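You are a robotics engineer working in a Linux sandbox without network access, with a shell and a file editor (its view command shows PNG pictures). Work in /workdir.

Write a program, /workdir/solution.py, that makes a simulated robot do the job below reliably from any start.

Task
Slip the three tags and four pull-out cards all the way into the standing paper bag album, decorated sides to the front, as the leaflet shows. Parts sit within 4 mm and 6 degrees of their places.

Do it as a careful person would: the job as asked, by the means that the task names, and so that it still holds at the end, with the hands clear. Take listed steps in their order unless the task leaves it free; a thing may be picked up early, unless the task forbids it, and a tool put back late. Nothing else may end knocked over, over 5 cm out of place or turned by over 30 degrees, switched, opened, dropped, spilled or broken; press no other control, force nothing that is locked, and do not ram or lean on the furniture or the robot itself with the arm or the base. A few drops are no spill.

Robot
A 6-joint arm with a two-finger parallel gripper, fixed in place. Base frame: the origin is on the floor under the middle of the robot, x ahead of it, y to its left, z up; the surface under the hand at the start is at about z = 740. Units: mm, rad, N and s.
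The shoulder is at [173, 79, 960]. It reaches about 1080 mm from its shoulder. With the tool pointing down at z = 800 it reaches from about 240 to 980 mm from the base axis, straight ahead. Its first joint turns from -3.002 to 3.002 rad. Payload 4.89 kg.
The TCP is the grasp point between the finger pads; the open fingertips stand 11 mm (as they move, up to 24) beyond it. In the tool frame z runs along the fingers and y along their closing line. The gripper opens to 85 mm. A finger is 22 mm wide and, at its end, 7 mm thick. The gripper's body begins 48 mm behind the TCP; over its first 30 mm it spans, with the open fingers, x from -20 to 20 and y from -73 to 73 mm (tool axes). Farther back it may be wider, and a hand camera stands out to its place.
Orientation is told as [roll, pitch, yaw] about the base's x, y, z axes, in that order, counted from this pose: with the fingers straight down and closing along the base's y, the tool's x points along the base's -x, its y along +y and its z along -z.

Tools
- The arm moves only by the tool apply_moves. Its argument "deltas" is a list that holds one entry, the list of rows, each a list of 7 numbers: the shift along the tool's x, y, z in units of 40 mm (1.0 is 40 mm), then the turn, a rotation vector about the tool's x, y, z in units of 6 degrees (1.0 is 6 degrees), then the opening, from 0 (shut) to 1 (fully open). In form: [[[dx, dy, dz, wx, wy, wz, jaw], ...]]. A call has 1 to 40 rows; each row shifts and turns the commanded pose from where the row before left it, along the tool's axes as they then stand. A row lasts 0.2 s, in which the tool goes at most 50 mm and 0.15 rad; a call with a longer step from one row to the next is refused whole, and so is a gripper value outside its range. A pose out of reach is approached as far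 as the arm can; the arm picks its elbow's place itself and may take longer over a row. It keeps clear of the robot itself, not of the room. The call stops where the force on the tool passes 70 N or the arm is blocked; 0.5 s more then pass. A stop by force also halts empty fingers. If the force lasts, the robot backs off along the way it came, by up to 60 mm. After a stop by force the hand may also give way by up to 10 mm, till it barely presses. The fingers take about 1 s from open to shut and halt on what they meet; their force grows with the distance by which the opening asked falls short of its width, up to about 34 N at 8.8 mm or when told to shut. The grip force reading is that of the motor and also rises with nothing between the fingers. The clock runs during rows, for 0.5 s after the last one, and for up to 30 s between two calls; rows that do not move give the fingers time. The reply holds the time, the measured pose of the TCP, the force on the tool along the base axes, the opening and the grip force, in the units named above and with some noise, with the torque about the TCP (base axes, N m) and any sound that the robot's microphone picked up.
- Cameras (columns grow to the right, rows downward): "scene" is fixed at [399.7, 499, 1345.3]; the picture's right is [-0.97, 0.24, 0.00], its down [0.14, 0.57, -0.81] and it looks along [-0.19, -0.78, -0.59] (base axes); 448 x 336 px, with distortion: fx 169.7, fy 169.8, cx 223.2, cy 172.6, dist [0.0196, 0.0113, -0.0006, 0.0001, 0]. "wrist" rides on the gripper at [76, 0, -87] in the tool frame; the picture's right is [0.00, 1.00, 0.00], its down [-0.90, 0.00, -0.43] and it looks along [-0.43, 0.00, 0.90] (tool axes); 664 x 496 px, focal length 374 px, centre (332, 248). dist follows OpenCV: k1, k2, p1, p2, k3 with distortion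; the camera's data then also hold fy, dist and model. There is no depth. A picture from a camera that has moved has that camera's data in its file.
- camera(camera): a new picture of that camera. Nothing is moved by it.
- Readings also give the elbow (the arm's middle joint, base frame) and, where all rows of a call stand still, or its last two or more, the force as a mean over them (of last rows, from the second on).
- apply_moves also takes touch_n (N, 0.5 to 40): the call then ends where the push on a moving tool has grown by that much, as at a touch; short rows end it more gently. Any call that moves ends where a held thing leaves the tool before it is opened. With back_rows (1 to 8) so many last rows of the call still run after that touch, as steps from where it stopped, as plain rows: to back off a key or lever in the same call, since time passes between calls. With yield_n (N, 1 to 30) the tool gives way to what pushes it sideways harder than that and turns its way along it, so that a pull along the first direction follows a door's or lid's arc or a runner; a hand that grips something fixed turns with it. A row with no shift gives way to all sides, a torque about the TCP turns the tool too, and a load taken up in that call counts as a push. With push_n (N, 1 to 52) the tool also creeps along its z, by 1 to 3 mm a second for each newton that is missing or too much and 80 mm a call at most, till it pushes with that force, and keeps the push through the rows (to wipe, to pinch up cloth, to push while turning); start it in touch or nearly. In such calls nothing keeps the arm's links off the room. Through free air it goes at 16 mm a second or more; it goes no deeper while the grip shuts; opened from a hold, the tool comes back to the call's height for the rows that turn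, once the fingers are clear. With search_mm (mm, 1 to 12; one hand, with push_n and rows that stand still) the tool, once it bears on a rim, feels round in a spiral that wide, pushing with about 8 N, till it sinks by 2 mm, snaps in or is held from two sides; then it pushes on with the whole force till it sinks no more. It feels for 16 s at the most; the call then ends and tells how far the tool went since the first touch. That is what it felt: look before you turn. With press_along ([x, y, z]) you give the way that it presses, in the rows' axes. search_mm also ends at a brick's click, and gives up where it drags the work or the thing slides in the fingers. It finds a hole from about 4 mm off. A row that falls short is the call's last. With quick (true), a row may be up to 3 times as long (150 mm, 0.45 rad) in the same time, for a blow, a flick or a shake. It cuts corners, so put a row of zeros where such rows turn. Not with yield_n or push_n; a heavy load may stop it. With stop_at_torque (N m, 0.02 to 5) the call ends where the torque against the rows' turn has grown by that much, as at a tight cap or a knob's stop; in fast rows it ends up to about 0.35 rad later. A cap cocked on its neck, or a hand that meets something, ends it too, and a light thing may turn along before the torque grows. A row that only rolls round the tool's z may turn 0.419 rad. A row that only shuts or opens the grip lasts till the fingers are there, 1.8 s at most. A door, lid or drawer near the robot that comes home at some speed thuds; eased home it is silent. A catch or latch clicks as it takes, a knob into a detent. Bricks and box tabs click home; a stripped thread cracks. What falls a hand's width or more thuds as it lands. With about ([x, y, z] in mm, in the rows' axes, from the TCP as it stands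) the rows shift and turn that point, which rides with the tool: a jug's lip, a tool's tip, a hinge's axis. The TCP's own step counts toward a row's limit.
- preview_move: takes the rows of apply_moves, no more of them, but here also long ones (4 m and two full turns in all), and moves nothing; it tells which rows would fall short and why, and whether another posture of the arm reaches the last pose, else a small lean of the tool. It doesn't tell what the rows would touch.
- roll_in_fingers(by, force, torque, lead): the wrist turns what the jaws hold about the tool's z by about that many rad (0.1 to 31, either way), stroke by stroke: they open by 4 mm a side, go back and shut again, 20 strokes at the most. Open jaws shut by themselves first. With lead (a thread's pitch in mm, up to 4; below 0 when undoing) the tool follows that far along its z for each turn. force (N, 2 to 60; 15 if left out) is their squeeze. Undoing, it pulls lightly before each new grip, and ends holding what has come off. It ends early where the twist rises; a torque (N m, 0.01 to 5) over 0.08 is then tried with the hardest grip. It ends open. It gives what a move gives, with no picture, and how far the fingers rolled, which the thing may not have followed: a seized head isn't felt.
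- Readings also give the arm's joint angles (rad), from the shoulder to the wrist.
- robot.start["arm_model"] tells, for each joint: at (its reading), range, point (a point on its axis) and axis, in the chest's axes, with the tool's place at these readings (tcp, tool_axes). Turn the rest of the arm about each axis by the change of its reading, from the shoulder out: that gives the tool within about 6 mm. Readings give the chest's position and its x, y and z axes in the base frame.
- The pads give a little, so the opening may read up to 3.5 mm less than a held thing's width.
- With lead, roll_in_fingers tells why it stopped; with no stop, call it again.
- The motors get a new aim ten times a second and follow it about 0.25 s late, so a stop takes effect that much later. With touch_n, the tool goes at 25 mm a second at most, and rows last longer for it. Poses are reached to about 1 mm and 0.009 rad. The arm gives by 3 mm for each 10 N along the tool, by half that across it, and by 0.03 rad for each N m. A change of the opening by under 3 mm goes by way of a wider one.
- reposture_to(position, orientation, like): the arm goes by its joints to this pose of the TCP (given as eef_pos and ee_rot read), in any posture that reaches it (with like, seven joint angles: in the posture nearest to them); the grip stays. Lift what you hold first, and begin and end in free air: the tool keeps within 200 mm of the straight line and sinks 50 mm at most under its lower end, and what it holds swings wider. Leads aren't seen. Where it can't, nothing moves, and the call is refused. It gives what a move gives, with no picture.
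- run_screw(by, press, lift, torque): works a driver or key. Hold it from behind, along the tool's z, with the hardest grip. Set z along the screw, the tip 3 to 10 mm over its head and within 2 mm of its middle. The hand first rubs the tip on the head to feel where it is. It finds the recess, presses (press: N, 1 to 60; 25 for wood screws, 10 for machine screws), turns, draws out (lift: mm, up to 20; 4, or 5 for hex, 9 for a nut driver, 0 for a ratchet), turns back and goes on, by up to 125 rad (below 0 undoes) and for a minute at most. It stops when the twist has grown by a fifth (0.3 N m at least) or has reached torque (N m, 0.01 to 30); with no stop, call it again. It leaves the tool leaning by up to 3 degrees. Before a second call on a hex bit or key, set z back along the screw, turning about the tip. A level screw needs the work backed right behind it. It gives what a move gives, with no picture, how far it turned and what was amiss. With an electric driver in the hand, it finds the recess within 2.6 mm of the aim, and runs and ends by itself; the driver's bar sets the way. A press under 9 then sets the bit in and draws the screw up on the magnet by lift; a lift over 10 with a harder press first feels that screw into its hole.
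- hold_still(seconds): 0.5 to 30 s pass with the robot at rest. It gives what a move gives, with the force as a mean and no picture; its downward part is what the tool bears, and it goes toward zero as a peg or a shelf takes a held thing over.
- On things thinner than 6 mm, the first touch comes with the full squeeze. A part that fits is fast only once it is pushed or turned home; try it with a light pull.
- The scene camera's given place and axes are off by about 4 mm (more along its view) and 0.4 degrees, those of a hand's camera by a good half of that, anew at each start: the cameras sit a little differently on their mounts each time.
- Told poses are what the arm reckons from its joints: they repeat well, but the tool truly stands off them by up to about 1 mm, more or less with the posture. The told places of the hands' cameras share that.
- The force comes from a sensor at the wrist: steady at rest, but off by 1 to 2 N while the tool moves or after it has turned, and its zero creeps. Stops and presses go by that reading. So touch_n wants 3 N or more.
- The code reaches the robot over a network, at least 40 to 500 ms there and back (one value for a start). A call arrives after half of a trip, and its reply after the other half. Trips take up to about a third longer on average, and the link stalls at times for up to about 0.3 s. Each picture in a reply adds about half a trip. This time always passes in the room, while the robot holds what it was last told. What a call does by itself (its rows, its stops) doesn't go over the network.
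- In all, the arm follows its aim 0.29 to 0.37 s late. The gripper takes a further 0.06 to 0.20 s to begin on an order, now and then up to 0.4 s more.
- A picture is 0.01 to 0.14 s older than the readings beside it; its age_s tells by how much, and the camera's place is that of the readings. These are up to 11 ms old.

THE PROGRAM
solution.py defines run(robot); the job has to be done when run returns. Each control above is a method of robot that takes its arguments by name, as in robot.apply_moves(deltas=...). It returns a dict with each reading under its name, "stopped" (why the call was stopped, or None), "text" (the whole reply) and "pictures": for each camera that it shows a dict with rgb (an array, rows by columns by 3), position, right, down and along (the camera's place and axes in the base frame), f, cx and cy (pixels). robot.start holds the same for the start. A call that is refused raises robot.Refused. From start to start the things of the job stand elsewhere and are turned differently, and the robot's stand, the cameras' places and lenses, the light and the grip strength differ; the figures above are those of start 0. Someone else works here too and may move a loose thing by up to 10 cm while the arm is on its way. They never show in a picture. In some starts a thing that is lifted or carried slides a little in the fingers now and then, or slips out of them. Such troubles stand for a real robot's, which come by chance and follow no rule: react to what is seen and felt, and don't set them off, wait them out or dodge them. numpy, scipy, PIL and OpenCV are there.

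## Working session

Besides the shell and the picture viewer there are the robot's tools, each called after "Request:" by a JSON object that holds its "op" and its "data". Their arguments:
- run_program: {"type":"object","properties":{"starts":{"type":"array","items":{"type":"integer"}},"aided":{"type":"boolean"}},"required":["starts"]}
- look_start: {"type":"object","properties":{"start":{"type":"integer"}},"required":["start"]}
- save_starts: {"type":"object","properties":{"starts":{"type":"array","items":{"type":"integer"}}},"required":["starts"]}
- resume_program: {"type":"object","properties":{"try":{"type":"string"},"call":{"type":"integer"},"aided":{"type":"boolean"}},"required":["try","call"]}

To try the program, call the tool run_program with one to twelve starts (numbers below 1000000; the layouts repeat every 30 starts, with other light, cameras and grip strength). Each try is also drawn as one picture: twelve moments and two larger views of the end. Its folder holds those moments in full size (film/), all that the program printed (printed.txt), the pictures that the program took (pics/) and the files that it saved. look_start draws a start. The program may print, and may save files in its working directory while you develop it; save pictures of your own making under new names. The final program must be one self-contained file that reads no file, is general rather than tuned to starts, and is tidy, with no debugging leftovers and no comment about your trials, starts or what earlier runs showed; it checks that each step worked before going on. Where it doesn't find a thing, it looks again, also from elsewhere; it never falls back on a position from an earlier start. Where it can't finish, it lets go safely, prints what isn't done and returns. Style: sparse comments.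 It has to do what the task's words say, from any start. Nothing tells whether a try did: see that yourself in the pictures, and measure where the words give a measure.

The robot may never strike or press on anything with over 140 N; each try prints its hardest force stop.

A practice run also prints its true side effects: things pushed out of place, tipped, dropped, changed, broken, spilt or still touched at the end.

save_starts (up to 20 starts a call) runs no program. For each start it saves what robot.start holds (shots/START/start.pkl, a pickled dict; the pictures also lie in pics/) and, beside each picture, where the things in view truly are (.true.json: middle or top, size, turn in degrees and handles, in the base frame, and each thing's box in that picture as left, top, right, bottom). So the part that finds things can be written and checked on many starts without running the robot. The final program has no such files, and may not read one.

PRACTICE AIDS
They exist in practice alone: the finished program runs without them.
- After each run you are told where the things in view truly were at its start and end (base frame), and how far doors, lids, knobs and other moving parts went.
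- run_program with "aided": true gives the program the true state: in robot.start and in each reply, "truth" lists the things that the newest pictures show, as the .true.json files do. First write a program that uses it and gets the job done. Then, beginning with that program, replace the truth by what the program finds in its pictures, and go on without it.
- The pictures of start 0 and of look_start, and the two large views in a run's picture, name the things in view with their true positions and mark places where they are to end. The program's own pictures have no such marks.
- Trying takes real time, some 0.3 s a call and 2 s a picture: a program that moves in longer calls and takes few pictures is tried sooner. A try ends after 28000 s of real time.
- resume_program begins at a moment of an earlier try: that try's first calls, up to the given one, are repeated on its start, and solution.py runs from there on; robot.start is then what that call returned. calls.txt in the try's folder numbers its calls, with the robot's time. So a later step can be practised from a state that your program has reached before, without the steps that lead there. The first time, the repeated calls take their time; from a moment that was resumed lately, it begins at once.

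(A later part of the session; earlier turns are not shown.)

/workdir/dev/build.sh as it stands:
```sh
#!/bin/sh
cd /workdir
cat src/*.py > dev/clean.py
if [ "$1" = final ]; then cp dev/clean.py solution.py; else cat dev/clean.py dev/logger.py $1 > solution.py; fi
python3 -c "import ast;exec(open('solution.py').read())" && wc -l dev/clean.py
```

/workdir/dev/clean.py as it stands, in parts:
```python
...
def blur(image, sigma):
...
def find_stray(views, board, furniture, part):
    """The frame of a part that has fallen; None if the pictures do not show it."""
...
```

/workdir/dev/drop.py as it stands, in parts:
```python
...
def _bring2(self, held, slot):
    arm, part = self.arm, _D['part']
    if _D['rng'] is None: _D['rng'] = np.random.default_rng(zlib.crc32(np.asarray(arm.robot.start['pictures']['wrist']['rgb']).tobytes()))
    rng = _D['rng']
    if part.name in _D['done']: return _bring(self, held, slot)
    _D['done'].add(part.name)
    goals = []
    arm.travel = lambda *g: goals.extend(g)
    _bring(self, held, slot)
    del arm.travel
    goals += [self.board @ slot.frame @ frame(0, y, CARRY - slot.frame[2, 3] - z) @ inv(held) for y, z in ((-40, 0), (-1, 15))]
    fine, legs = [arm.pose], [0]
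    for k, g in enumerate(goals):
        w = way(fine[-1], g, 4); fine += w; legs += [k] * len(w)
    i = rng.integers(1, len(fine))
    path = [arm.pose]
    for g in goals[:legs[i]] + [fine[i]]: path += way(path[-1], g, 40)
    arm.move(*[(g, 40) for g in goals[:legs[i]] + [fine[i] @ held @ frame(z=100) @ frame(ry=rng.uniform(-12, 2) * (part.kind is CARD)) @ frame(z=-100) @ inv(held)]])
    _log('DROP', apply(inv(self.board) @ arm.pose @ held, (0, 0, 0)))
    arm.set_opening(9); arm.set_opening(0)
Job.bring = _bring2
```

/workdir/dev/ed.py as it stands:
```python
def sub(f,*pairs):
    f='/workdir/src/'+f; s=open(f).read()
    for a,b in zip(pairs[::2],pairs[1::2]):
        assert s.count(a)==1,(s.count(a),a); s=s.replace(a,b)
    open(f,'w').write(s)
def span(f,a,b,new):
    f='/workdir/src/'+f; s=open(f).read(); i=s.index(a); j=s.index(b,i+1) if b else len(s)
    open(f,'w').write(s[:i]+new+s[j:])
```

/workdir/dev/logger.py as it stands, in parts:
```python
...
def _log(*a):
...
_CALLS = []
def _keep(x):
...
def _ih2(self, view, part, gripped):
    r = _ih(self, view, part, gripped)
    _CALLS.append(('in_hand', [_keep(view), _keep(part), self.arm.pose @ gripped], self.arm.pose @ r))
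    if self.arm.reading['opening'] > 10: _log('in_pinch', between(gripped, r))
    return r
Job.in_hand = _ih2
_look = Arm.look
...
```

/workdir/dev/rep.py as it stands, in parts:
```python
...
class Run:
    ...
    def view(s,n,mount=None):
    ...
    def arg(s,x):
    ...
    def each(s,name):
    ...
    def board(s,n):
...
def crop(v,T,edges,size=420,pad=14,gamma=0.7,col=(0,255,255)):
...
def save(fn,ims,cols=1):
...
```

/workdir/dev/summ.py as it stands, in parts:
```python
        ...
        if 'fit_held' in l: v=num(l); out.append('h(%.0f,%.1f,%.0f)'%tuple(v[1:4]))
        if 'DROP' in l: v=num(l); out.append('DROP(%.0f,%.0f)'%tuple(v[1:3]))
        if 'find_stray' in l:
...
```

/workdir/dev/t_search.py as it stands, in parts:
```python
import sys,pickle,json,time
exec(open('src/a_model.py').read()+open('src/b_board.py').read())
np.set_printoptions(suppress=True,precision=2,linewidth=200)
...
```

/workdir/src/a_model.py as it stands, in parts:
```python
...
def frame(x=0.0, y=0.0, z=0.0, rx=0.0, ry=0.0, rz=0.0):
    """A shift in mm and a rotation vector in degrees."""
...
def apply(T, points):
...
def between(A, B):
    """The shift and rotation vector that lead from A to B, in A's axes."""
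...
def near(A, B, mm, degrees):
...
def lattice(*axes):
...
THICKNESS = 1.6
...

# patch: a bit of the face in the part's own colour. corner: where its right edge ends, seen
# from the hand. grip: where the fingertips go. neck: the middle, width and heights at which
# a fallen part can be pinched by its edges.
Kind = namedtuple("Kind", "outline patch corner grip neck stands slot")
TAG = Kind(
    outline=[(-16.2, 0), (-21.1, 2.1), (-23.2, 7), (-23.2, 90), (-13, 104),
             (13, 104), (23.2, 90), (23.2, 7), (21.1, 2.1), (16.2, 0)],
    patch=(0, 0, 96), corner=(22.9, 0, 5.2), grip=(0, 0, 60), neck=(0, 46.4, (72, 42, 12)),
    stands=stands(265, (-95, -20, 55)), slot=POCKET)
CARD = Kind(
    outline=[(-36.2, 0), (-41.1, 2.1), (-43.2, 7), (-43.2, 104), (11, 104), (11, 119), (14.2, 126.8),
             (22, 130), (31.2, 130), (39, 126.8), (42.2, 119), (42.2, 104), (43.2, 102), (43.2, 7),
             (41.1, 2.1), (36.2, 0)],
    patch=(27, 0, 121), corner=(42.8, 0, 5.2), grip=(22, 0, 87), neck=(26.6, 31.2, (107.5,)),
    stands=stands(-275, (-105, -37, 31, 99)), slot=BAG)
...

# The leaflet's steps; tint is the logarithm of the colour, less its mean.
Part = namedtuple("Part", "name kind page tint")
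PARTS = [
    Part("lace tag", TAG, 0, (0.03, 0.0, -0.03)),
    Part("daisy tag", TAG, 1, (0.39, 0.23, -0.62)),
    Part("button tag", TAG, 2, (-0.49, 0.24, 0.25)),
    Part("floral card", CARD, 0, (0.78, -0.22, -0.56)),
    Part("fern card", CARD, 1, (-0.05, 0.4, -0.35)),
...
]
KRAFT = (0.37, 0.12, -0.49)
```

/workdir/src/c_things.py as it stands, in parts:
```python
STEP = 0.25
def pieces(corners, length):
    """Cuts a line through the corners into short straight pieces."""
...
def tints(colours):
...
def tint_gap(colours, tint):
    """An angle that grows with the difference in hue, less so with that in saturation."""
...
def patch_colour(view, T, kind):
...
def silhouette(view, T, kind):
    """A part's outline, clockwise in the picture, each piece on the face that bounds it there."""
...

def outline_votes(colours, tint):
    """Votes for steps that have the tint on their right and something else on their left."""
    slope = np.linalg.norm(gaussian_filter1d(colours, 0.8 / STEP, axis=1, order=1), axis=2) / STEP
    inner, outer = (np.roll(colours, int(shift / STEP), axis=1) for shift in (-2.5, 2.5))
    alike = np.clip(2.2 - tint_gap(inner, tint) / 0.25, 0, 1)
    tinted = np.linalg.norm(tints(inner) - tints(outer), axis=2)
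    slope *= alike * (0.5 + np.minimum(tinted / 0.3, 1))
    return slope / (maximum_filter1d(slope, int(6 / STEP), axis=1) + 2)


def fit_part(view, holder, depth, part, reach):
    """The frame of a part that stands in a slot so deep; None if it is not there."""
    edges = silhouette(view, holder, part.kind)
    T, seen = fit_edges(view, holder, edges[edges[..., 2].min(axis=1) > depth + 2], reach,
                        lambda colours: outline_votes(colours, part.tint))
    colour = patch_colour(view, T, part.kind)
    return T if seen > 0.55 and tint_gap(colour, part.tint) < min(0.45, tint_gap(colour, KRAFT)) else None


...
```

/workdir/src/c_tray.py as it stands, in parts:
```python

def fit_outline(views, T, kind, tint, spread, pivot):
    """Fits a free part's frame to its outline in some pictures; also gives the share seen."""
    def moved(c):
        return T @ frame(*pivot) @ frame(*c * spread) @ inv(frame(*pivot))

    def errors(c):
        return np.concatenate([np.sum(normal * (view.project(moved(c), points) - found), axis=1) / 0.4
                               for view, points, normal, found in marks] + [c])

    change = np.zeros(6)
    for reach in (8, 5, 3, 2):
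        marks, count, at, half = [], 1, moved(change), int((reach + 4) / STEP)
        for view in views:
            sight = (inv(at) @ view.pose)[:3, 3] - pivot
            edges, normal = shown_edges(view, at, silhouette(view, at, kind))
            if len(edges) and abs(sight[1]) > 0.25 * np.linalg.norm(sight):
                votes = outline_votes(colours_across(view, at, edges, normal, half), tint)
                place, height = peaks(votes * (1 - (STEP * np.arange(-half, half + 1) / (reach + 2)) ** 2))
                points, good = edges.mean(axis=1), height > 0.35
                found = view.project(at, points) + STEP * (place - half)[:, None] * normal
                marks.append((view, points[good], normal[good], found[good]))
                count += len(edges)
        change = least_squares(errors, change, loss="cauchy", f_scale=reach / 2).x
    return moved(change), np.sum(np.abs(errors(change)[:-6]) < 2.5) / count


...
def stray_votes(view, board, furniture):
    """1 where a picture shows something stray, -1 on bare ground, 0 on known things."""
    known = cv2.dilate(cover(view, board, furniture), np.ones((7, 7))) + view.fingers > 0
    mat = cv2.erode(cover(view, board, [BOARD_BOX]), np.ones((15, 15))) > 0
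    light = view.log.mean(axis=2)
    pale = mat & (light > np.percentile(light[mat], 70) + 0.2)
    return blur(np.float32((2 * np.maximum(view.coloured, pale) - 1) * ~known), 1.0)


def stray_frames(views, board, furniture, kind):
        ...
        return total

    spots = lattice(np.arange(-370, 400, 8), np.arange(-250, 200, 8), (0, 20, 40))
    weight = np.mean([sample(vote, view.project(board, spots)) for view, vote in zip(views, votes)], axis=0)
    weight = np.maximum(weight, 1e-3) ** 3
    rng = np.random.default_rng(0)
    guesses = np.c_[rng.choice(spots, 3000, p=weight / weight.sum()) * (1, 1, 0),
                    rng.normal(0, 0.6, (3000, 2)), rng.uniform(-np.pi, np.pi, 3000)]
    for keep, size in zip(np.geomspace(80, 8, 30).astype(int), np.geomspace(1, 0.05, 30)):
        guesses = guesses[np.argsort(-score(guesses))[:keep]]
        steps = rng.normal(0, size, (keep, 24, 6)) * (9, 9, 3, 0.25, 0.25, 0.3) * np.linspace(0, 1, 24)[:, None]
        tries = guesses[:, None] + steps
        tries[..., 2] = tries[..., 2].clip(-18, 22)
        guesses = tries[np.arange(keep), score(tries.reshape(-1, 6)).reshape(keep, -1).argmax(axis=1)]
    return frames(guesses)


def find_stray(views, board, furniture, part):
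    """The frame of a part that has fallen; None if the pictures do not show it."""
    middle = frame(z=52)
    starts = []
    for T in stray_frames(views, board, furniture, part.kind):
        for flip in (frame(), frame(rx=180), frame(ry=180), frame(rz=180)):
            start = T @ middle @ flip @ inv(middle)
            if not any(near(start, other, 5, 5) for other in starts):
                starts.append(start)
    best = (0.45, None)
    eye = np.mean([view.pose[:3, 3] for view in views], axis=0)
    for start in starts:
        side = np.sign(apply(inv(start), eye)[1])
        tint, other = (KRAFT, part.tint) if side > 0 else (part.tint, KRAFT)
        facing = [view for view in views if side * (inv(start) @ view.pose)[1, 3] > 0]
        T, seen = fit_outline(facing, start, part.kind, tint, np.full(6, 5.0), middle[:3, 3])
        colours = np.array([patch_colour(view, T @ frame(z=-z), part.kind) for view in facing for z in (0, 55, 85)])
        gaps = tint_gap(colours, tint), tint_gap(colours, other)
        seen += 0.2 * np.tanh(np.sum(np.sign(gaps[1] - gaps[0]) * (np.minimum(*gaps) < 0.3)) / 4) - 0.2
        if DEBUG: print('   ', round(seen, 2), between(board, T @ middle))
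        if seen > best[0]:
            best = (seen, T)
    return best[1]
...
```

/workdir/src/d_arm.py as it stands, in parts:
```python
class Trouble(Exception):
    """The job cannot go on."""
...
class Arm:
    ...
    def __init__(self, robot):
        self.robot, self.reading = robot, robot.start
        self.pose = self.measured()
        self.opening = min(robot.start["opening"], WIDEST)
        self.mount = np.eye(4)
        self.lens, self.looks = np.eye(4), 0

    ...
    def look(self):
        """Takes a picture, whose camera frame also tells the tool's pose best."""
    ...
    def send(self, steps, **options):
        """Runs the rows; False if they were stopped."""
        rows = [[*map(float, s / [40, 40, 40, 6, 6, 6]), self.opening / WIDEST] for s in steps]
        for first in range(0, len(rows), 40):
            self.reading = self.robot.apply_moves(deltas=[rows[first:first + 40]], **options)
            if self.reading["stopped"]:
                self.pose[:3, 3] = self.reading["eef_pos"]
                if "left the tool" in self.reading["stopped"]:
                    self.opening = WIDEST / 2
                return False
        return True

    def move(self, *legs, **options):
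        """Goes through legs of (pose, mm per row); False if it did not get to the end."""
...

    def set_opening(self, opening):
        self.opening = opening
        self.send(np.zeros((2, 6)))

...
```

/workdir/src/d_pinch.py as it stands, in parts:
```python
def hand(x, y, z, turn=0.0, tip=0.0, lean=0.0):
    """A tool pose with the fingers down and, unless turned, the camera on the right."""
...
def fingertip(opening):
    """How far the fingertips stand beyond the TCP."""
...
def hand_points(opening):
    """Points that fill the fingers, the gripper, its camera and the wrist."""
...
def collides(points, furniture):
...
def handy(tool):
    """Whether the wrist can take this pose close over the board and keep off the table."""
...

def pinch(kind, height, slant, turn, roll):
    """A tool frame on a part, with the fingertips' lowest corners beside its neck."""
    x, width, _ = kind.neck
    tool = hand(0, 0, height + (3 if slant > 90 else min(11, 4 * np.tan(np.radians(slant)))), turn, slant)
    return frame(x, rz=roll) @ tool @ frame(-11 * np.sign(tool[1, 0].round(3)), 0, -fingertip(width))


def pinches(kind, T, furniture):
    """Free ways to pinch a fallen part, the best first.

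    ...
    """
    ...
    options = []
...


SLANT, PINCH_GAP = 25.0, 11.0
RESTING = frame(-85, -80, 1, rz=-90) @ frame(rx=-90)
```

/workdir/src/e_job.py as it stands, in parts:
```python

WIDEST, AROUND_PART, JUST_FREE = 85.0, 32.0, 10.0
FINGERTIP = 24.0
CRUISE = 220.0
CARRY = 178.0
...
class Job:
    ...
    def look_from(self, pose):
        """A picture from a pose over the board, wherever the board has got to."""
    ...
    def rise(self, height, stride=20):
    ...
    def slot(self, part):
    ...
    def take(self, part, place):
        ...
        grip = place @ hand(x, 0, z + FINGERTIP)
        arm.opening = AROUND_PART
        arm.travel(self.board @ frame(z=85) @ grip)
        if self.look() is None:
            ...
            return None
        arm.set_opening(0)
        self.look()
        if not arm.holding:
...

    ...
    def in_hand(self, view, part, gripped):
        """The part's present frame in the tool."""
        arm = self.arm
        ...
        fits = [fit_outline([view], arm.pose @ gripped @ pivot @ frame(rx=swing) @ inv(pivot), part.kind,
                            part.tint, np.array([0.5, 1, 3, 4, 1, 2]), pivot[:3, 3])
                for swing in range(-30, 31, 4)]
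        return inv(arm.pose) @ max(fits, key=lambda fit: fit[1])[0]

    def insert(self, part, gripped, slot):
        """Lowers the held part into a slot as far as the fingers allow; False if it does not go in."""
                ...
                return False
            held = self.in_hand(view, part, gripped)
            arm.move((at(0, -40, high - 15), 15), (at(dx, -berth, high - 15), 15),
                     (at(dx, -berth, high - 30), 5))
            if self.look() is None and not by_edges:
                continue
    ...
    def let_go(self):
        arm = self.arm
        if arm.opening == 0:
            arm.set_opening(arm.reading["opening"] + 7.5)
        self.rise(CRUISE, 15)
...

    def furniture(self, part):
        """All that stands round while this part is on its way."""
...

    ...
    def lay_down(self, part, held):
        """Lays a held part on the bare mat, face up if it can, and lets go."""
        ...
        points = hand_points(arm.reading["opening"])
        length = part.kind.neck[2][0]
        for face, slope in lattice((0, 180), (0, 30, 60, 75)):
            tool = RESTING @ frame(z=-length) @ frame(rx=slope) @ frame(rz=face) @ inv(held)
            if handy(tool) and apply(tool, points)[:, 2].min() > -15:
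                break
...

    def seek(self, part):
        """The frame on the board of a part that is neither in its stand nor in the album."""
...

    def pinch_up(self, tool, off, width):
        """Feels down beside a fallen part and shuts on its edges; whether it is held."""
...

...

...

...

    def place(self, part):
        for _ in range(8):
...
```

View /tmp/m.png

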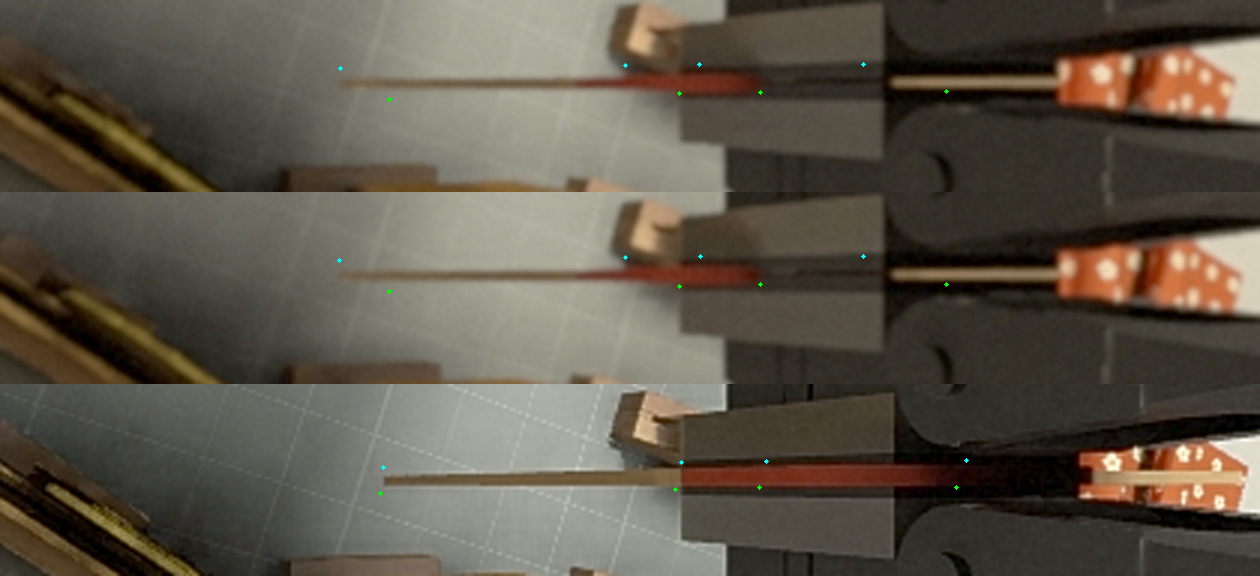

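Request:
{"op": "run_program", "data": {"starts": [1,2,3,4], "aided": true}}

```text
start 1: the program ran to its end; ended at 645 s after 258 calls; force stops 0; side effects: none; picture: runs/018_start1/film.png
truly, at the start (base frame, mm): floral pull-out middle [661.0, 205.0, 823.0], turned -90.0 degrees; fern pull-out middle [525.0, 205.0, 823.0], turned -90.0 degrees; dotted pull-out middle [729.0, 205.0, 823.0], turned -90.0 degrees; striped pull-out middle [593.0, 205.0, 823.0], turned -90.0 degrees; lace bookmark middle [533.0, -335.0, 810.0], turned -90.0 degrees; daisy bookmark middle [683.0, -335.0, 810.0], turned -90.0 degrees; button bookmark middle [609.0, -335.0, 810.0], turned -90.0 degrees; zigzag bag album middle [683.0, -70.0, 816.0], turned -90.0 degrees; cloth middle [624.0, 433.0, 746.0], its own corners [[486.0, 535.0, 743.0], [485.0, 328.0, 745.0], [775.0, 353.0, 741.0], [762.0, 491.0, 741.0]], 59% lying open; pocket project board middle [630.0, -70.0, 759.0], turned -90.0 degrees
truly, at the end (base frame, mm): floral pull-out middle [663.0, 205.0, 823.0], turned -90.0 degrees; fern pull-out middle [525.0, 205.0, 823.0], turned -90.0 degrees; dotted pull-out middle [729.0, 205.0, 823.0], turned -90.0 degrees; striped pull-out middle [593.0, 205.0, 823.0], turned -90.0 degrees; lace bookmark middle [646.0, 155.0, 780.0], turned -6.0 degrees; daisy bookmark middle [684.0, -335.0, 810.0], turned -90.0 degrees; button bookmark middle [609.0, -335.0, 810.0], turned -90.0 degrees; zigzag bag album middle [683.0, -70.0, 816.0], turned -90.0 degrees; pocket project board middle [630.0, -70.0, 759.0], turned -90.0 degrees
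Stopped: the lace tag lies where the fingers cannot get at it. Not in the album: lace tag, daisy tag, button tag, floral card, fern card, dotted card, striped card.

start 2: the program ran to its end; ended at 908 s after 409 calls; force stops 0; side effects: none; picture: runs/018_start2/film.png
truly, at the start (base frame, mm): floral pull-out middle [711.0, 155.0, 823.0], turned -90.0 degrees; fern pull-out middle [575.0, 155.0, 823.0], turned -90.0 degrees; dotted pull-out middle [779.0, 155.0, 823.0], turned -90.0 degrees; striped pull-out middle [643.0, 155.0, 823.0], turned -90.0 degrees; lace bookmark middle [583.0, -385.0, 810.0], turned -90.0 degrees; daisy bookmark middle [734.0, -385.0, 810.0], turned -90.0 degrees; button bookmark middle [659.0, -385.0, 810.0], turned -90.0 degrees; zigzag bag album middle [733.0, -120.0, 816.0], turned -90.0 degrees; pocket project board middle [680.0, -120.0, 759.0], turned -90.0 degrees
truly, at the end (base frame, mm): floral pull-out middle [676.0, 163.0, 806.0], turned -180.0 degrees; fern pull-out middle [575.0, 155.0, 823.0], turned -90.0 degrees; dotted pull-out middle [779.0, 155.0, 823.0], turned -90.0 degrees; striped pull-out middle [641.0, 155.0, 823.0], turned -90.0 degrees; lace bookmark middle [722.0, 45.0, 842.0], turned -72.0 degrees; daisy bookmark middle [734.0, -49.0, 842.0], turned -108.0 degrees; button bookmark middle [722.0, -153.0, 842.0], turned -72.0 degrees; zigzag bag album middle [733.0, -120.0, 816.0], turned -90.0 degrees; pocket project board middle [680.0, -120.0, 759.0], turned -90.0 degrees
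Stopped: the floral card is nowhere to be seen. Not in the album: floral card, fern card, dotted card, striped card.

start 3: the program ran to its end; ended at 1333 s after 591 calls; force stops 0; side effects: none; picture: runs/018_start3/film.png
truly, at the start (base frame, mm): floral pull-out middle [661.0, 205.0, 823.0], turned -90.0 degrees; fern pull-out middle [525.0, 205.0, 823.0], turned -90.0 degrees; dotted pull-out middle [729.0, 205.0, 823.0], turned -90.0 degrees; striped pull-out middle [593.0, 205.0, 823.0], turned -90.0 degrees; lace bookmark middle [533.0, -335.0, 810.0], turned -90.0 degrees; daisy bookmark middle [684.0, -335.0, 810.0], turned -90.0 degrees; button bookmark middle [609.0, -335.0, 810.0], turned -90.0 degrees; zigzag bag album middle [683.0, -70.0, 816.0], turned -90.0 degrees; pocket project board middle [630.0, -70.0, 759.0], turned -90.0 degrees; album pocket leaflet middle [913.0, -101.0, 873.0], turned -89.0 degrees
truly, at the end (base frame, mm): floral pull-out middle [684.0, 80.0, 827.0], turned -72.0 degrees; fern pull-out middle [481.0, 51.0, 759.0], turned -71.0 degrees; dotted pull-out middle [729.0, 205.0, 823.0], turned -90.0 degrees; striped pull-out middle [593.0, 205.0, 823.0], turned -90.0 degrees; lace bookmark middle [671.0, 96.0, 842.0], turned -72.0 degrees; daisy bookmark middle [684.0, 1.0, 842.0], turned -108.0 degrees; button bookmark middle [672.0, -103.0, 842.0], turned -72.0 degrees; zigzag bag album middle [682.0, -70.0, 816.0], turned -90.0 degrees; pocket project board middle [630.0, -70.0, 759.0], turned -90.0 degrees
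Stopped: the fern card is nowhere to be seen. Not in the album: fern card, dotted card, striped card.

start 4: the program ran to its end; ended at 370 s after 171 calls; force stops 0; side effects: none; picture: runs/018_start4/film.png
truly, at the start (base frame, mm): floral pull-out middle [761.0, 155.0, 823.0], turned -90.0 degrees; fern pull-out middle [625.0, 155.0, 823.0], turned -90.0 degrees; dotted pull-out middle [829.0, 155.0, 823.0], turned -90.0 degrees; striped pull-out middle [693.0, 155.0, 823.0], turned -90.0 degrees; lace bookmark middle [633.0, -385.0, 810.0], turned -90.0 degrees; daisy bookmark middle [784.0, -385.0, 810.0], turned -90.0 degrees; button bookmark middle [709.0, -385.0, 810.0], turned -90.0 degrees
truly, at the end (base frame, mm): floral pull-out middle [761.0, 155.0, 823.0], turned -90.0 degrees; fern pull-out middle [625.0, 155.0, 823.0], turned -90.0 degrees; dotted pull-out middle [829.0, 155.0, 823.0], turned -90.0 degrees; striped pull-out middle [693.0, 155.0, 823.0], turned -90.0 degrees; lace bookmark middle [771.0, 45.0, 842.0], turned -72.0 degrees; daisy bookmark middle [791.0, -434.0, 772.0], turned -147.0 degrees; button bookmark middle [709.0, -385.0, 810.0], turned -90.0 degrees; zigzag bag album middle [782.0, -120.0, 816.0], turned -90.0 degrees; pocket project board middle [730.0, -120.0, 759.0], turned -90.0 degrees
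Stopped: the arm did not get where it was sent. Not in the album: daisy tag, button tag, floral card, fern card, dotted card, striped card.
```

```bash
cd /workdir && python3 dev/summ.py 'runs/018_*'
```

```text
runs/018_start1 
  lace: ok DROP(-91,-80) no #24[-91,-138 DOWN t1 a-90] got lay #31[-104,-80 DOWN t2 a0] got lay T70 #38[-98,-80 up t2 a0] got e17 no no #56[-143,-22 DOWN t1 a-71] got lay #63[-105,-81 DOWN t2 a0] got lay T70 #70[-100,-82 up t1 a-1] got e14 no no #88[-173,23 up t70 a146] T61 MISS #95[-189,27 DOWN t78 a-146]
runs/018_start2 
  lace: ok DROP(177,-81) no #24[176,-126 DOWN t1 a-90] MISS #31[183,-125 DOWN t1 a-90] got lay #38[-105,-81 DOWN t2 a0] got lay T68 #45[-100,-81 up t2 a-1] got e2 ok 
  dais: ok DROP(118,-80) no #67[151,-31 up t3 a61] MISS #74[154,-33 up t3 a60] MISS #81[157,-35 up t3 a60] got lay #88[-105,-80 up t3 a-1] got e0 ok 
  butt: ok DROP(56,-70) no #110[52,-17 up t2 a93] got lay #117[-104,-80 up t2 a0] got e2 ok 
  flor: ok DROP(-223,28) no LOST#139 LOST#145 LOST#151
runs/018_start3 
  lace: ok DROP(-165,39) no #24[-145,-26 DOWN t1 a-74] got lay #31[-106,-80 DOWN t2 a1] got lay T69 #38[-100,-80 up t3 a0] got e1 T164 e1 ok 
  dais: ok DROP(138,-80) no #63[138,-28 up t3 a90] MISS #70[144,-28 up t3 a90] MISS #77[149,-27 up t3 a90] MISS #84[151,-33 up t3 a85] got lay #91[-105,-81 up t2 a-1] got e-0 ok 
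  butt: ok DROP(174,-78) no #113[105,-59 up t1 a164] SLIP27 MISS #120[107,-53 up t1 a164] MISS #127[110,-47 up t0 a165] MISS #134[111,-44 up t1 a166] MISS #141[158,-80 up t2 a168] MISS #148[159,-77 up t2 a170] MISS #155[160,-72 up t1 a172] got lay #162[-104,-79 up t2 a-1] got e1 ok 
  flor: ok DROP(-160,24) no #184[-160,24 up t89 a77] got e2 ok 
  fern: ok DROP(-145,-80) no LOST#206 LOST#212 LOST#218
runs/018_start4 
  lace: ok DROP(47,-80) no #24[48,-136 DOWN t1 a-90] got lay #31[-105,-80 DOWN t2 a0] got lay T70 #38[-99,-81 up t2 a-1] got e2 T164 e1 ok 
  dais: ok DROP(247,28) no #63[314,61 up t22 a37]
```

```bash
cd /workdir && cat > dev/pin.py <<'E'
exec(open('/workdir/dev/rep.py').read())
import re
num=lambda s:[float(x) for x in re.findall(r'-?\d+\.\d*',s)]
for d in sorted(glob.glob(sys.argv[1])):
    r=Run(d); L=open(d+'/log.txt').read().split('\n')
    for i,l in enumerate(L):
        if '>> pinch_up' not in l: continue
        n=int(l.split()[1][1:]); j=i
        while j<len(L) and '<< pinch_up' not in L[j]: j+=1
        if j==len(L): continue
        mv=[x for x in L[i:j] if ' move ' in x and f'#{n+1} ' in x]
        c=[c for c in r.calls if c[0]=='find_stray' and c[1][0][-1][1]==n]
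        if len(mv)<2 or not c: continue
        T=c[0][2]
        if T[2,1]>-0.98: continue
        P=inv(r.board(n))@[c for c in r.calls if c[0]=='look' and c[1][0]==n+1][0][2][0]
        a,b=[num(x.split('}')[1]) for x in mv[:2]]
        print(d[-3:],n,c[0][1][3][1][:3],'tilt %.0f roll %.2f'%(np.degrees(np.arccos(-P[2,2])),np.degrees(P[2,1])),'z %.1f F%.1f | z %.1f F%.1f op %.1f'%(a[2]-758,a[5],b[2]-758,b[5],b[9]))
E
python3 dev/pin.py 'runs/018_start[23]'; cat > /tmp/a.py <<'E'
exec(open('/workdir/dev/rep.py').read())
ims=[]
r=Run('runs/018_start1')
(v,p,T),res=next(r.each('in_hand')); ims.append(crop(v,res,silhouette(v,res,p.kind),(330,330),pad=40))
for d,n in (('runs/018_start2',138),('runs/018_start3',206)):
    ims.append(np.uint8(Run(d).view(n).rgb[:330,180:620]))
save('/tmp/m.png',[np.hstack(ims)])
DEBUG=True
r=Run('runs/018_start3')
c=[c for c in r.calls if c[0]=='find_stray' and c[1][0][-1][1]==206][0]; find_stray(*[r.arg(x) for x in c[1]])
E
python3 /tmp/a.py
```

```text
rt2 45 lac tilt 65 roll 0.16 z 17.7 F1.3 | z 18.4 F3.9 op 46.8
rt2 67 dai tilt 0 roll -0.26 z 20.1 F0.0 | z 26.1 F14.1 op 0.0
rt2 74 dai tilt 0 roll 0.12 z 20.1 F-0.3 | z 24.7 F11.5 op 0.0
rt2 81 dai tilt 15 roll -0.21 z 21.3 F-0.2 | z 23.6 F6.2 op 46.4
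rt2 88 dai tilt 64 roll -0.23 z 18.2 F0.5 | z 19.0 F3.4 op 46.8
rt2 110 but tilt 0 roll 0.06 z 20.2 F0.2 | z 21.3 F3.3 op 46.4
rt2 117 but tilt 66 roll 0.10 z 17.4 F1.1 | z 18.1 F3.3 op 46.8
rt3 38 lac tilt 64 roll 0.19 z 18.4 F0.2 | z 19.2 F3.9 op 46.9
rt3 63 dai tilt 0 roll 0.10 z 20.7 F0.2 | z 26.3 F14.0 op 0.0
rt3 70 dai tilt 0 roll -0.09 z 21.2 F-0.1 | z 24.9 F8.6 op 0.0
rt3 77 dai tilt 15 roll 0.02 z 23.4 F0.7 | z 27.1 F10.6 op 0.0
rt3 84 dai tilt 15 roll 0.24 z 21.8 F0.0 | z 23.4 F5.2 op 46.4
rt3 91 dai tilt 64 roll 0.27 z 18.2 F1.2 | z 19.2 F4.1 op 46.9
rt3 113 but tilt 1 roll -0.23 z 20.2 F-0.7 | z 27.1 F0.6 op 0.0
rt3 120 but tilt 1 roll 0.03 z 20.6 F0.3 | z 26.9 F13.3 op 0.0
rt3 127 but tilt 1 roll -0.21 z 20.9 F-0.6 | z 24.8 F9.5 op 0.0
rt3 134 but tilt 1 roll 0.30 z 19.4 F1.5 | z 23.7 F11.2 op 0.0
rt3 141 but tilt 1 roll -0.26 z 20.6 F0.1 | z 24.8 F9.8 op 0.0
rt3 148 but tilt 0 roll 0.04 z 20.3 F0.3 | z 24.9 F11.6 op 1.5
rt3 155 but tilt 14 roll -0.09 z 21.4 F0.6 | z 23.5 F5.0 op 46.4
rt3 162 but tilt 65 roll 0.06 z 17.9 F0.4 | z 18.7 F3.9 op 46.9
    -0.2 [-127.89 -120.15   13.94  -54.22   -7.47    5.65]
    -0.17 [-128.31 -121.87   16.09  126.29    2.49   13.82]
    -0.2 [-127.89 -120.15   13.94   -8.21  153.57  -78.81]
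    -0.2 [-127.89 -120.15   13.94   10.96  -79.55 -155.  ]
    -0.2 [-127.18 -116.75   17.22  -55.02   -1.25    0.85]
    -0.18 [-130.11 -127.27    9.06  128.77    5.84   -0.13]
    -0.2 [-127.18 -116.75   17.22   -1.28  158.57  -82.59]
    -0.2 [-127.18 -116.75   17.22    1.89  -82.76 -158.91]
    -0.16 [-124.99 -121.77   22.2   126.18    5.18   12.13]
    -0.2 [-125.42 -117.64   20.55   -1.65  160.66  -80.1 ]
    -0.2 [-124.59 -116.66   24.88  -53.9    -0.69    0.49]
    -0.2 [-124.59 -116.66   24.88    1.04  -81.37 -160.03]
    -0.2 [-125.01 -120.62   10.23  -44.75   70.85  -52.07]
    -0.2 [-125.01 -120.62   10.23   97.    -59.58  -81.07]
    -0.2 [-125.01 -120.62   10.23  -54.41  -88.58   46.77]
    -0.2 [-125.01 -120.62   10.23   78.94   49.86   94.45]
    -0.16 [-129.33 -116.21   27.99  112.34    8.91    7.39]
    -0.2 [-124.21 -116.34   26.32   -0.08  159.83  -81.66]
```

View /tmp/m.png

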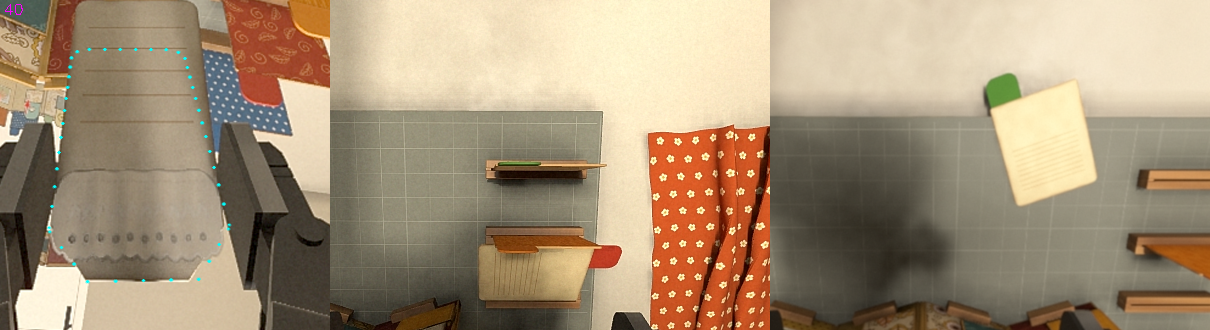

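```bash
cd /workdir && python3 - <<'E'
exec(open('dev/ed.py').read())
sub('a_model.py','"outline patch corner grip neck stands slot"','"outline back patch corner grip neck stands slot"',
 "    patch=(0, 0, 96),","    back=KRAFT, patch=(0, 0, 96),","    patch=(27, 0, 121),","    back=CREAM, patch=(27, 0, 121),",
 'KRAFT = (0.37, 0.12, -0.49)\n','\n',"# patch: a bit","# A tint is the logarithm of a colour, less its mean.\nKRAFT, CREAM = (0.37, 0.12, -0.49), (0.1, 0.04, -0.14)\n\n# patch: a bit","; tint is the logarithm of the colour, less its mean.",".")
span('c_things.py','def outline_votes','def fit_part','''def outline_votes(colours, *inside):
    """Votes for steps that have one of these tints on their right and something else on their left."""
    slope = np.linalg.norm(gaussian_filter1d(colours, 0.8 / STEP, axis=1, order=1), axis=2) / STEP
    inner, outer = (np.roll(colours, int(shift / STEP), axis=1) for shift in (-2.5, 2.5))
    alike = np.clip(2.2 - np.min([tint_gap(inner, tint) for tint in inside], axis=0) / 0.25, 0, 1)
    tinted = np.linalg.norm(tints(inner) - tints(outer), axis=2)
    slope *= alike * (0.5 + np.minimum(tinted / 0.3, 1))
    contrast = np.minimum(np.linalg.norm(np.log((inner + 8) / (outer + 8)), axis=2) / 0.2, 1)
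    return contrast * slope / (maximum_filter1d(slope, int(6 / STEP), axis=1) + 2)


''')
sub('c_tray.py',"def fit_outline(views, T, kind, tint, spread","def fit_outline(views, T, kind, inside, spread","normal, half), tint)","normal, half), *inside)",
"return blur(np.float32((2 * np.maximum(view.coloured, pale) - 1) * ~known), 1.0)",
"return blur(np.float32(np.where(pale | (view.coloured > 0), 1, np.where(mat, -1, -0.1)) * ~known), 1.0)",
"(KRAFT, part.tint) if side > 0 else (part.tint, KRAFT)","(part.kind.back, part.tint)[::int(side)]",
"part.kind, tint, np.full","part.kind, (tint, part.tint), np.full",
"for z in (0, 55, 85)","for z in (45, 65, 85)")
sub('e_job.py',"                            part.tint, np.array","                            [part.tint], np.array")
E
dev/build.sh dev/drop.py
cat > dev/strays.py <<'E'
exec(open('/workdir/dev/rep.py').read())
from multiprocessing import Pool
import io,contextlib
def one(a):
    global DEBUG
    d,i=a; r=Run(d); c=r.calls[i]; views,B,fb,part=[r.arg(x) for x in c[1]]; DEBUG=True
    f=io.StringIO()
    with contextlib.redirect_stdout(f): T=find_stray(views,B,fb,part)
    sc=sorted([float(l.split()[0]) for l in f.getvalue().split('\n') if l.strip()])[::-1]
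    tr=[t for v in views for t in v.d['truth'] if part.name.split()[0] in t['name']]
    if not tr: return (d[5:],views[-1].n,part.name[:4],'notruth',sc[0])
    t=tr[-1]; Bd=r.board(views[-1].n); tc=apply(inv(Bd),t['centre'])
    e=99 if T is None else np.linalg.norm(apply(T,(0,0,52 if part.kind is TAG else 65))-tc)
    return (d[5:],views[-1].n,part.name[:4],round(float(e),1),sc[0],tc.round(),t.get('tilt'))
if __name__=='__main__':
    cv2.setNumThreads(1)
    jobs=[(d,i) for a in sys.argv[1:] for d in sorted(glob.glob(a)) for i,c in enumerate(Run(d).calls) if c[0]=='find_stray']
    res=Pool(os.cpu_count()).map(one,jobs,1)
    good=[x for x in res if x[3]!='notruth' and x[3]<2.5]
    print(len(res),'good',len(good),'scores',np.percentile([x[4] for x in good],[0,5,25,50,100]))
    for x in res:
        if x[3]=='notruth' or x[3]>=2.5 or x[4]<0.6: print(*x)
E
nproc; export OMP_NUM_THREADS=1; time python3 dev/strays.py 'runs/018_*'
cat > /tmp/a.py <<'E'
exec(open('/workdir/dev/rep.py').read())
for d in ('runs/018_start1','runs/018_start3'):
  for (v,p,T),res in Run(d).each('in_hand'):
    pivot = frame(p.kind.neck[0], 0, p.kind.neck[2][0] + 3)
    fits=[fit_outline([v],T@pivot@frame(rx=s)@inv(pivot),p.kind,[p.tint],np.array([0.5,1,3,4,1,2]),pivot[:3,3]) for s in range(-30,31,4)]
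    print(p.name,' '.join('%.0f:%.2f'%(between(T,f[0])[3],f[1]) for f in sorted(fits,key=lambda f:-f[1])[:6]), tints(patch_colour(v,T@frame(z=-85),p.kind)))
E
python3 /tmp/a.py
```

```text
1082 dev/clean.py
2
45 good 35 scores [0.85 0.87 0.93 0.99 0.99]
018_start1 24 lace 2.8 0.99 [ -93. -137.    1.] 178
018_start1 31 lace 2.5 0.98 [-106.  -80.    1.] 178
018_start1 56 lace 2.7 0.98 [-145.  -21.    1.] 178
018_start1 95 lace 36.2 0.48 [-227.   17.   22.] 65
018_start2 24 lace 2.6 0.89 [ 177. -127.    0.] 178
018_start2 139 flor 99.0 0.27 [-282.   -4.   48.] 142
018_start2 145 flor 26.0 0.52 [-282.   -4.   48.] 142
018_start3 31 lace 2.7 0.98 [-105.  -80.    0.] 178
018_start4 24 lace 2.9 0.98 [  47. -136.   -0.] 178
018_start4 31 lace 2.8 0.98 [-105.  -81.    0.] 178
lace tag 1:0.71 24:0.67 18:0.66 33:0.63 25:0.61 21:0.59 [ 0.09  0.   -0.1 ]
lace tag 2:0.79 2:0.79 2:0.76 2:0.76 3:0.74 3:0.74 [ 0.08  0.01 -0.09]
lace tag 1:0.74 18:0.74 1:0.74 1:0.74 1:0.74 1:0.74 [ 0.1   0.01 -0.11]
lace tag 1:0.71 1:0.69 1:0.69 1:0.69 0:0.66 10:0.66 [ 0.11  0.01 -0.12]
daisy tag -0:0.93 -0:0.91 -0:0.91 -0:0.91 -0:0.91 -0:0.91 [ 0.49  0.25 -0.74]
button tag 1:0.89 1:0.89 1:0.89 1:0.89 1:0.89 1:0.89 [-0.41  0.23  0.18]
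floral card 2:0.70 2:0.70 2:0.68 0:0.64 6:0.55 11:0.52 [ 0.86 -0.15 -0.71]
real	1m29.334s
user	2m49.510s
sys	0m4.043s
```

```bash
cd /workdir && python3 - <<'E'
exec(open('dev/ed.py').read())
sub('c_tray.py',"                count += len(edges)\n","                whole += np.linalg.norm(points - pivot, axis=1).sum()\n","marks, count, at, half = [], 1,","marks, whole, at, half = [], 1,",
"    return moved(change), np.sum(np.abs(errors(change)[:-6]) < 2.5) / count\n",
"""    levers = [np.linalg.norm(point - pivot) for _, points, _, _ in marks for point in points]
    return moved(change), np.dot(np.abs(errors(change)[:-6]) < 2.5, levers) / whole
""","best = (0.45, None)","best = (0.58, None)","np.geomspace(80, 8, 30)","np.geomspace(80, 16, 30)")
span('d_pinch.py','def pinches','SLANT, PINCH','''def edge_pinches(kind, T):
    face = 180 * (T[2, 1] > 0)
    level = np.clip(-np.degrees(np.arctan(T[2, 0] / T[2, 1])), -25, 25)
    x, width, heights = kind.neck
    for height, slant, turn, roll in lattice(heights, (SLANT, 40, 55, 70, 82, 98, 110, 122), (-90, 90),
                                             (level, 0) if abs(level) > 6 else [level]):
        neck = T @ frame(x, 0, height, rz=face + roll)
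        corner = hand(0, 0, 3 if slant > 90 else min(11, 4 * np.tan(np.radians(slant))), turn, slant)
        tool = neck @ corner @ frame(-11 * np.sign(corner[1, 0]), 0, -fingertip(width))
        hangs = (height, slant, turn) == (heights[0], SLANT, -90) and abs(roll) <= 6
        cost = 4 * abs(tool[2, 1]) + abs(roll) / 40 + abs(abs(slant - 90) - 24) / 100 - hangs
        yield Pinch(cost, tool, -neck[:3, 1], width, hangs and not face)


def face_pinches(kind, T):
    down = -T[2, :3] * (1, 0, 1)
    down /= np.linalg.norm(down)
    for a, b in pieces(np.insert(kind.outline + kind.outline[:1], 1, 0, axis=1), 12):
        if np.cross(b - a, [0, 1, 0]) @ down < -0.6 * np.linalg.norm(b - a):
            for turn in (0, 180):
                tool = T @ hand(*(a + b) / 2 + (7 - FINGERTIP) * down, turn,
                                lean=np.degrees(np.arctan2(-down[0], -down[2])))
                lever = np.linalg.norm(np.cross((a + b) / 2 - MIDDLE, down))
                yield Pinch(0.7 + lever / 200, tool, -tool[:3, 2], THICKNESS, False)


def free_pinches(kind, T, furniture):
    """The ways to pinch a fallen part that touch nothing else, the best first."""
    for pinch in sorted([*edge_pinches(kind, T), *face_pinches(kind, T)], key=lambda pinch: pinch.cost):
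        if handy(pinch.tool):
            points = apply(pinch.tool, hand_points(pinch.width + PINCH_GAP))
            if not collides(points + 4 * pinch.off, furniture):
                yield pinch


# off: the way back from the part. ready: whether the part can go into the album from this hold.
Pinch = namedtuple("Pinch", "cost tool off width ready")
MIDDLE = np.array([0, 0, 52.0])
''')
span('d_pinch.py','def pinch(','def edge_pinches','')
sub('d_pinch.py','frame(-85, -80, 1, rz=-90)','frame(-130, -80, 1, rz=-90)')
span('e_job.py','    def pinch_up','    def place','''    def pinch_up(self, pinch):
        """Feels down beside a fallen part and shuts on it; whether it is held."""
        arm = self.arm

        def at(height):
            return self.board @ frame(*height * pinch.off) @ pinch.tool

        if not arm.move((at(12), 5), touch_n=5):
            return False
        arm.look()
        arm.move((at(4), 2), (at(-3), 0.7), touch_n=3)
        arm.grip(pinch.width)
        if not arm.holding or arm.reading["opening"] > pinch.width + 3:
            return False
        arm.move((frame(*self.board[:3, :3] @ (12 * pinch.off)) @ arm.pose, 4))
        return arm.holding

    def pick_up(self, part):
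        """Gets a fallen part into a hold from which it can go in, laying it out anew if need be."""
        arm, missed = self.arm, []
        for _ in range(10):
            T = self.seek(part)
            pinches = list(islice(free_pinches(part.kind, T, self.furniture(part)), 12))
            for pinch in sorted(pinches, key=lambda p: sum(near(inv(p.tool) @ T, m, 8, 8) for m in missed) // 2):
                arm.release(pinch.width + PINCH_GAP, wait=False)
                if arm.move((self.board @ frame(*12 * pinch.off[:2], CRUISE - pinch.tool[2, 3]) @ pinch.tool, 40)):
                    break
            else:
                raise Trouble(f"the {part.name} lies where the fingers cannot get at it")
            held = inv(pinch.tool) @ T
            if not self.pinch_up(pinch):
                missed.append(held)
                self.let_go()
            elif pinch.ready:
                return held
            else:
                self.lay_down(part, held)
        raise Trouble(f"the {part.name} cannot be picked up")

''')
span('e_job.py','        length = part.kind.neck[2][0]','            if handy(tool) and apply','''        for spin, face, slope in lattice((0, 45, -45, 90, -90, 135, -135, 180), (0, 180), (0, 30, 60)):
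            tool = RESTING @ frame(rx=slope) @ frame(ry=spin) @ frame(rz=face) @ frame(*-MIDDLE) @ inv(held)
''')
span('e_job.py','        if arm.opening == 0:\n            arm.set_opening(arm.reading','    def furniture','''        if arm.gripping:
            arm.release(arm.reading["opening"] + 7.5)
        self.rise(CRUISE, 15)
        arm.release(WIDEST, wait=False)

''')
sub('e_job.py',"        arm.opening = AROUND_PART\n","        arm.release(AROUND_PART, wait=False)\n","        arm.set_opening(0)\n","        arm.grip(THICKNESS)\n",
"for swing in range(-30, 31, 4)]\n        return inv(arm.pose) @ max(fits, key=lambda fit: fit[1])[0]","for swing in (1, -3, 5, -7)]\n        T, seen = max(fits, key=lambda fit: fit[1])\n        return inv(arm.pose) @ T if seen > 0.55 else None",
'''"""The part's present frame in the tool."""''','''"""The part's present frame in the tool; None if it has swung too far."""''',
"            held = self.in_hand(view, part, gripped)\n","            held = self.in_hand(view, part, gripped)\n            if held is None:\n                return False\n",
"WIDEST, AROUND_PART, JUST_FREE = 85.0, 32.0, 10.0","WIDEST, AROUND_PART = 85.0, 32.0")
sub('d_arm.py',"                    self.opening = WIDEST / 2\n","                    self.gripping = False\n","        self.mount = np.eye(4)\n","        self.gripping = False\n        self.mount = np.eye(4)\n")
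span('d_arm.py','    def set_opening',None,'''    def grip(self, width):
        """Shuts fully on a part's faces, gently on its edges."""
        self.opening, self.gripping = max(0.0, width - 4.5), True
        self.send(np.zeros((2, 6)))

    def release(self, opening, wait=True):
        self.opening, self.gripping = opening, False
        if wait:
            self.send(np.zeros((2, 6)))

    @property
    def holding(self):
        return self.gripping and self.reading["opening"] > (self.opening + 1.3 if self.opening else 0.7)
''')
s=open('dev/drop.py').read().replace("arm.set_opening(9); arm.set_opening(0)","arm.release(arm.reading['opening'] + 1.7); arm.grip(0)"); open('dev/drop.py','w').write(s)
s=open('dev/logger.py').read().replace("self.arm.pose @ r))","None if r is None else self.arm.pose @ r))").replace("between(gripped, r))\n    return r\nJob.in_hand","np.full(6, 99.) if r is None else between(gripped, r))\n    return r\nJob.in_hand"); open('dev/logger.py','w').write(s)
E
cat > dev/slide.py <<'E'

# ---- development: grip higher than the program thinks, to practise measuring slides ----
import zlib
_D = dict(rng=None)
_take = Job.take
def _take2(self, part, place):
    arm = self.arm
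    if _D['rng'] is None: _D['rng'] = np.random.default_rng(zlib.crc32(np.asarray(arm.robot.start['pictures']['wrist']['rgb']).tobytes()))
    rng = _D['rng']
    pivot = frame(*part.kind.grip) @ frame(z=15)
    fake = pivot @ frame(z=rng.uniform(0, 35), ry=rng.uniform(0, 6) * (part.kind is CARD) * (rng.random() < 0.7)) @ inv(pivot)
    held = _take(self, part, place @ fake)
    if held is not None:
        _log('FAKE', between(np.eye(4), inv(fake)))
        for p in PARTS:
            if p.kind is part.kind:
                v = self.look_from(self.slot(p).frame @ frame(0, -40, CARRY - self.slot(p).frame[2, 3]) @ inv(held))
                _CALLS.append(('fake', [_keep(v), arm.pose @ frame(y=-max(0, arm.reading['opening'] - THICKNESS) / 2) @ held, _keep(part)], arm.pose @ held @ inv(fake)))
    return held
Job.take = _take2
E
sed -i "s/        if 'DROP' in l:/        if 'FAKE' in l: v=num(l); out.append('FAKE(%.0f,%.0f)'%(v[1],v[3]))\n        if 'DROP' in l:/" dev/summ.py
dev/build.sh dev/slide.py
```

```text
1102 dev/clean.py
```

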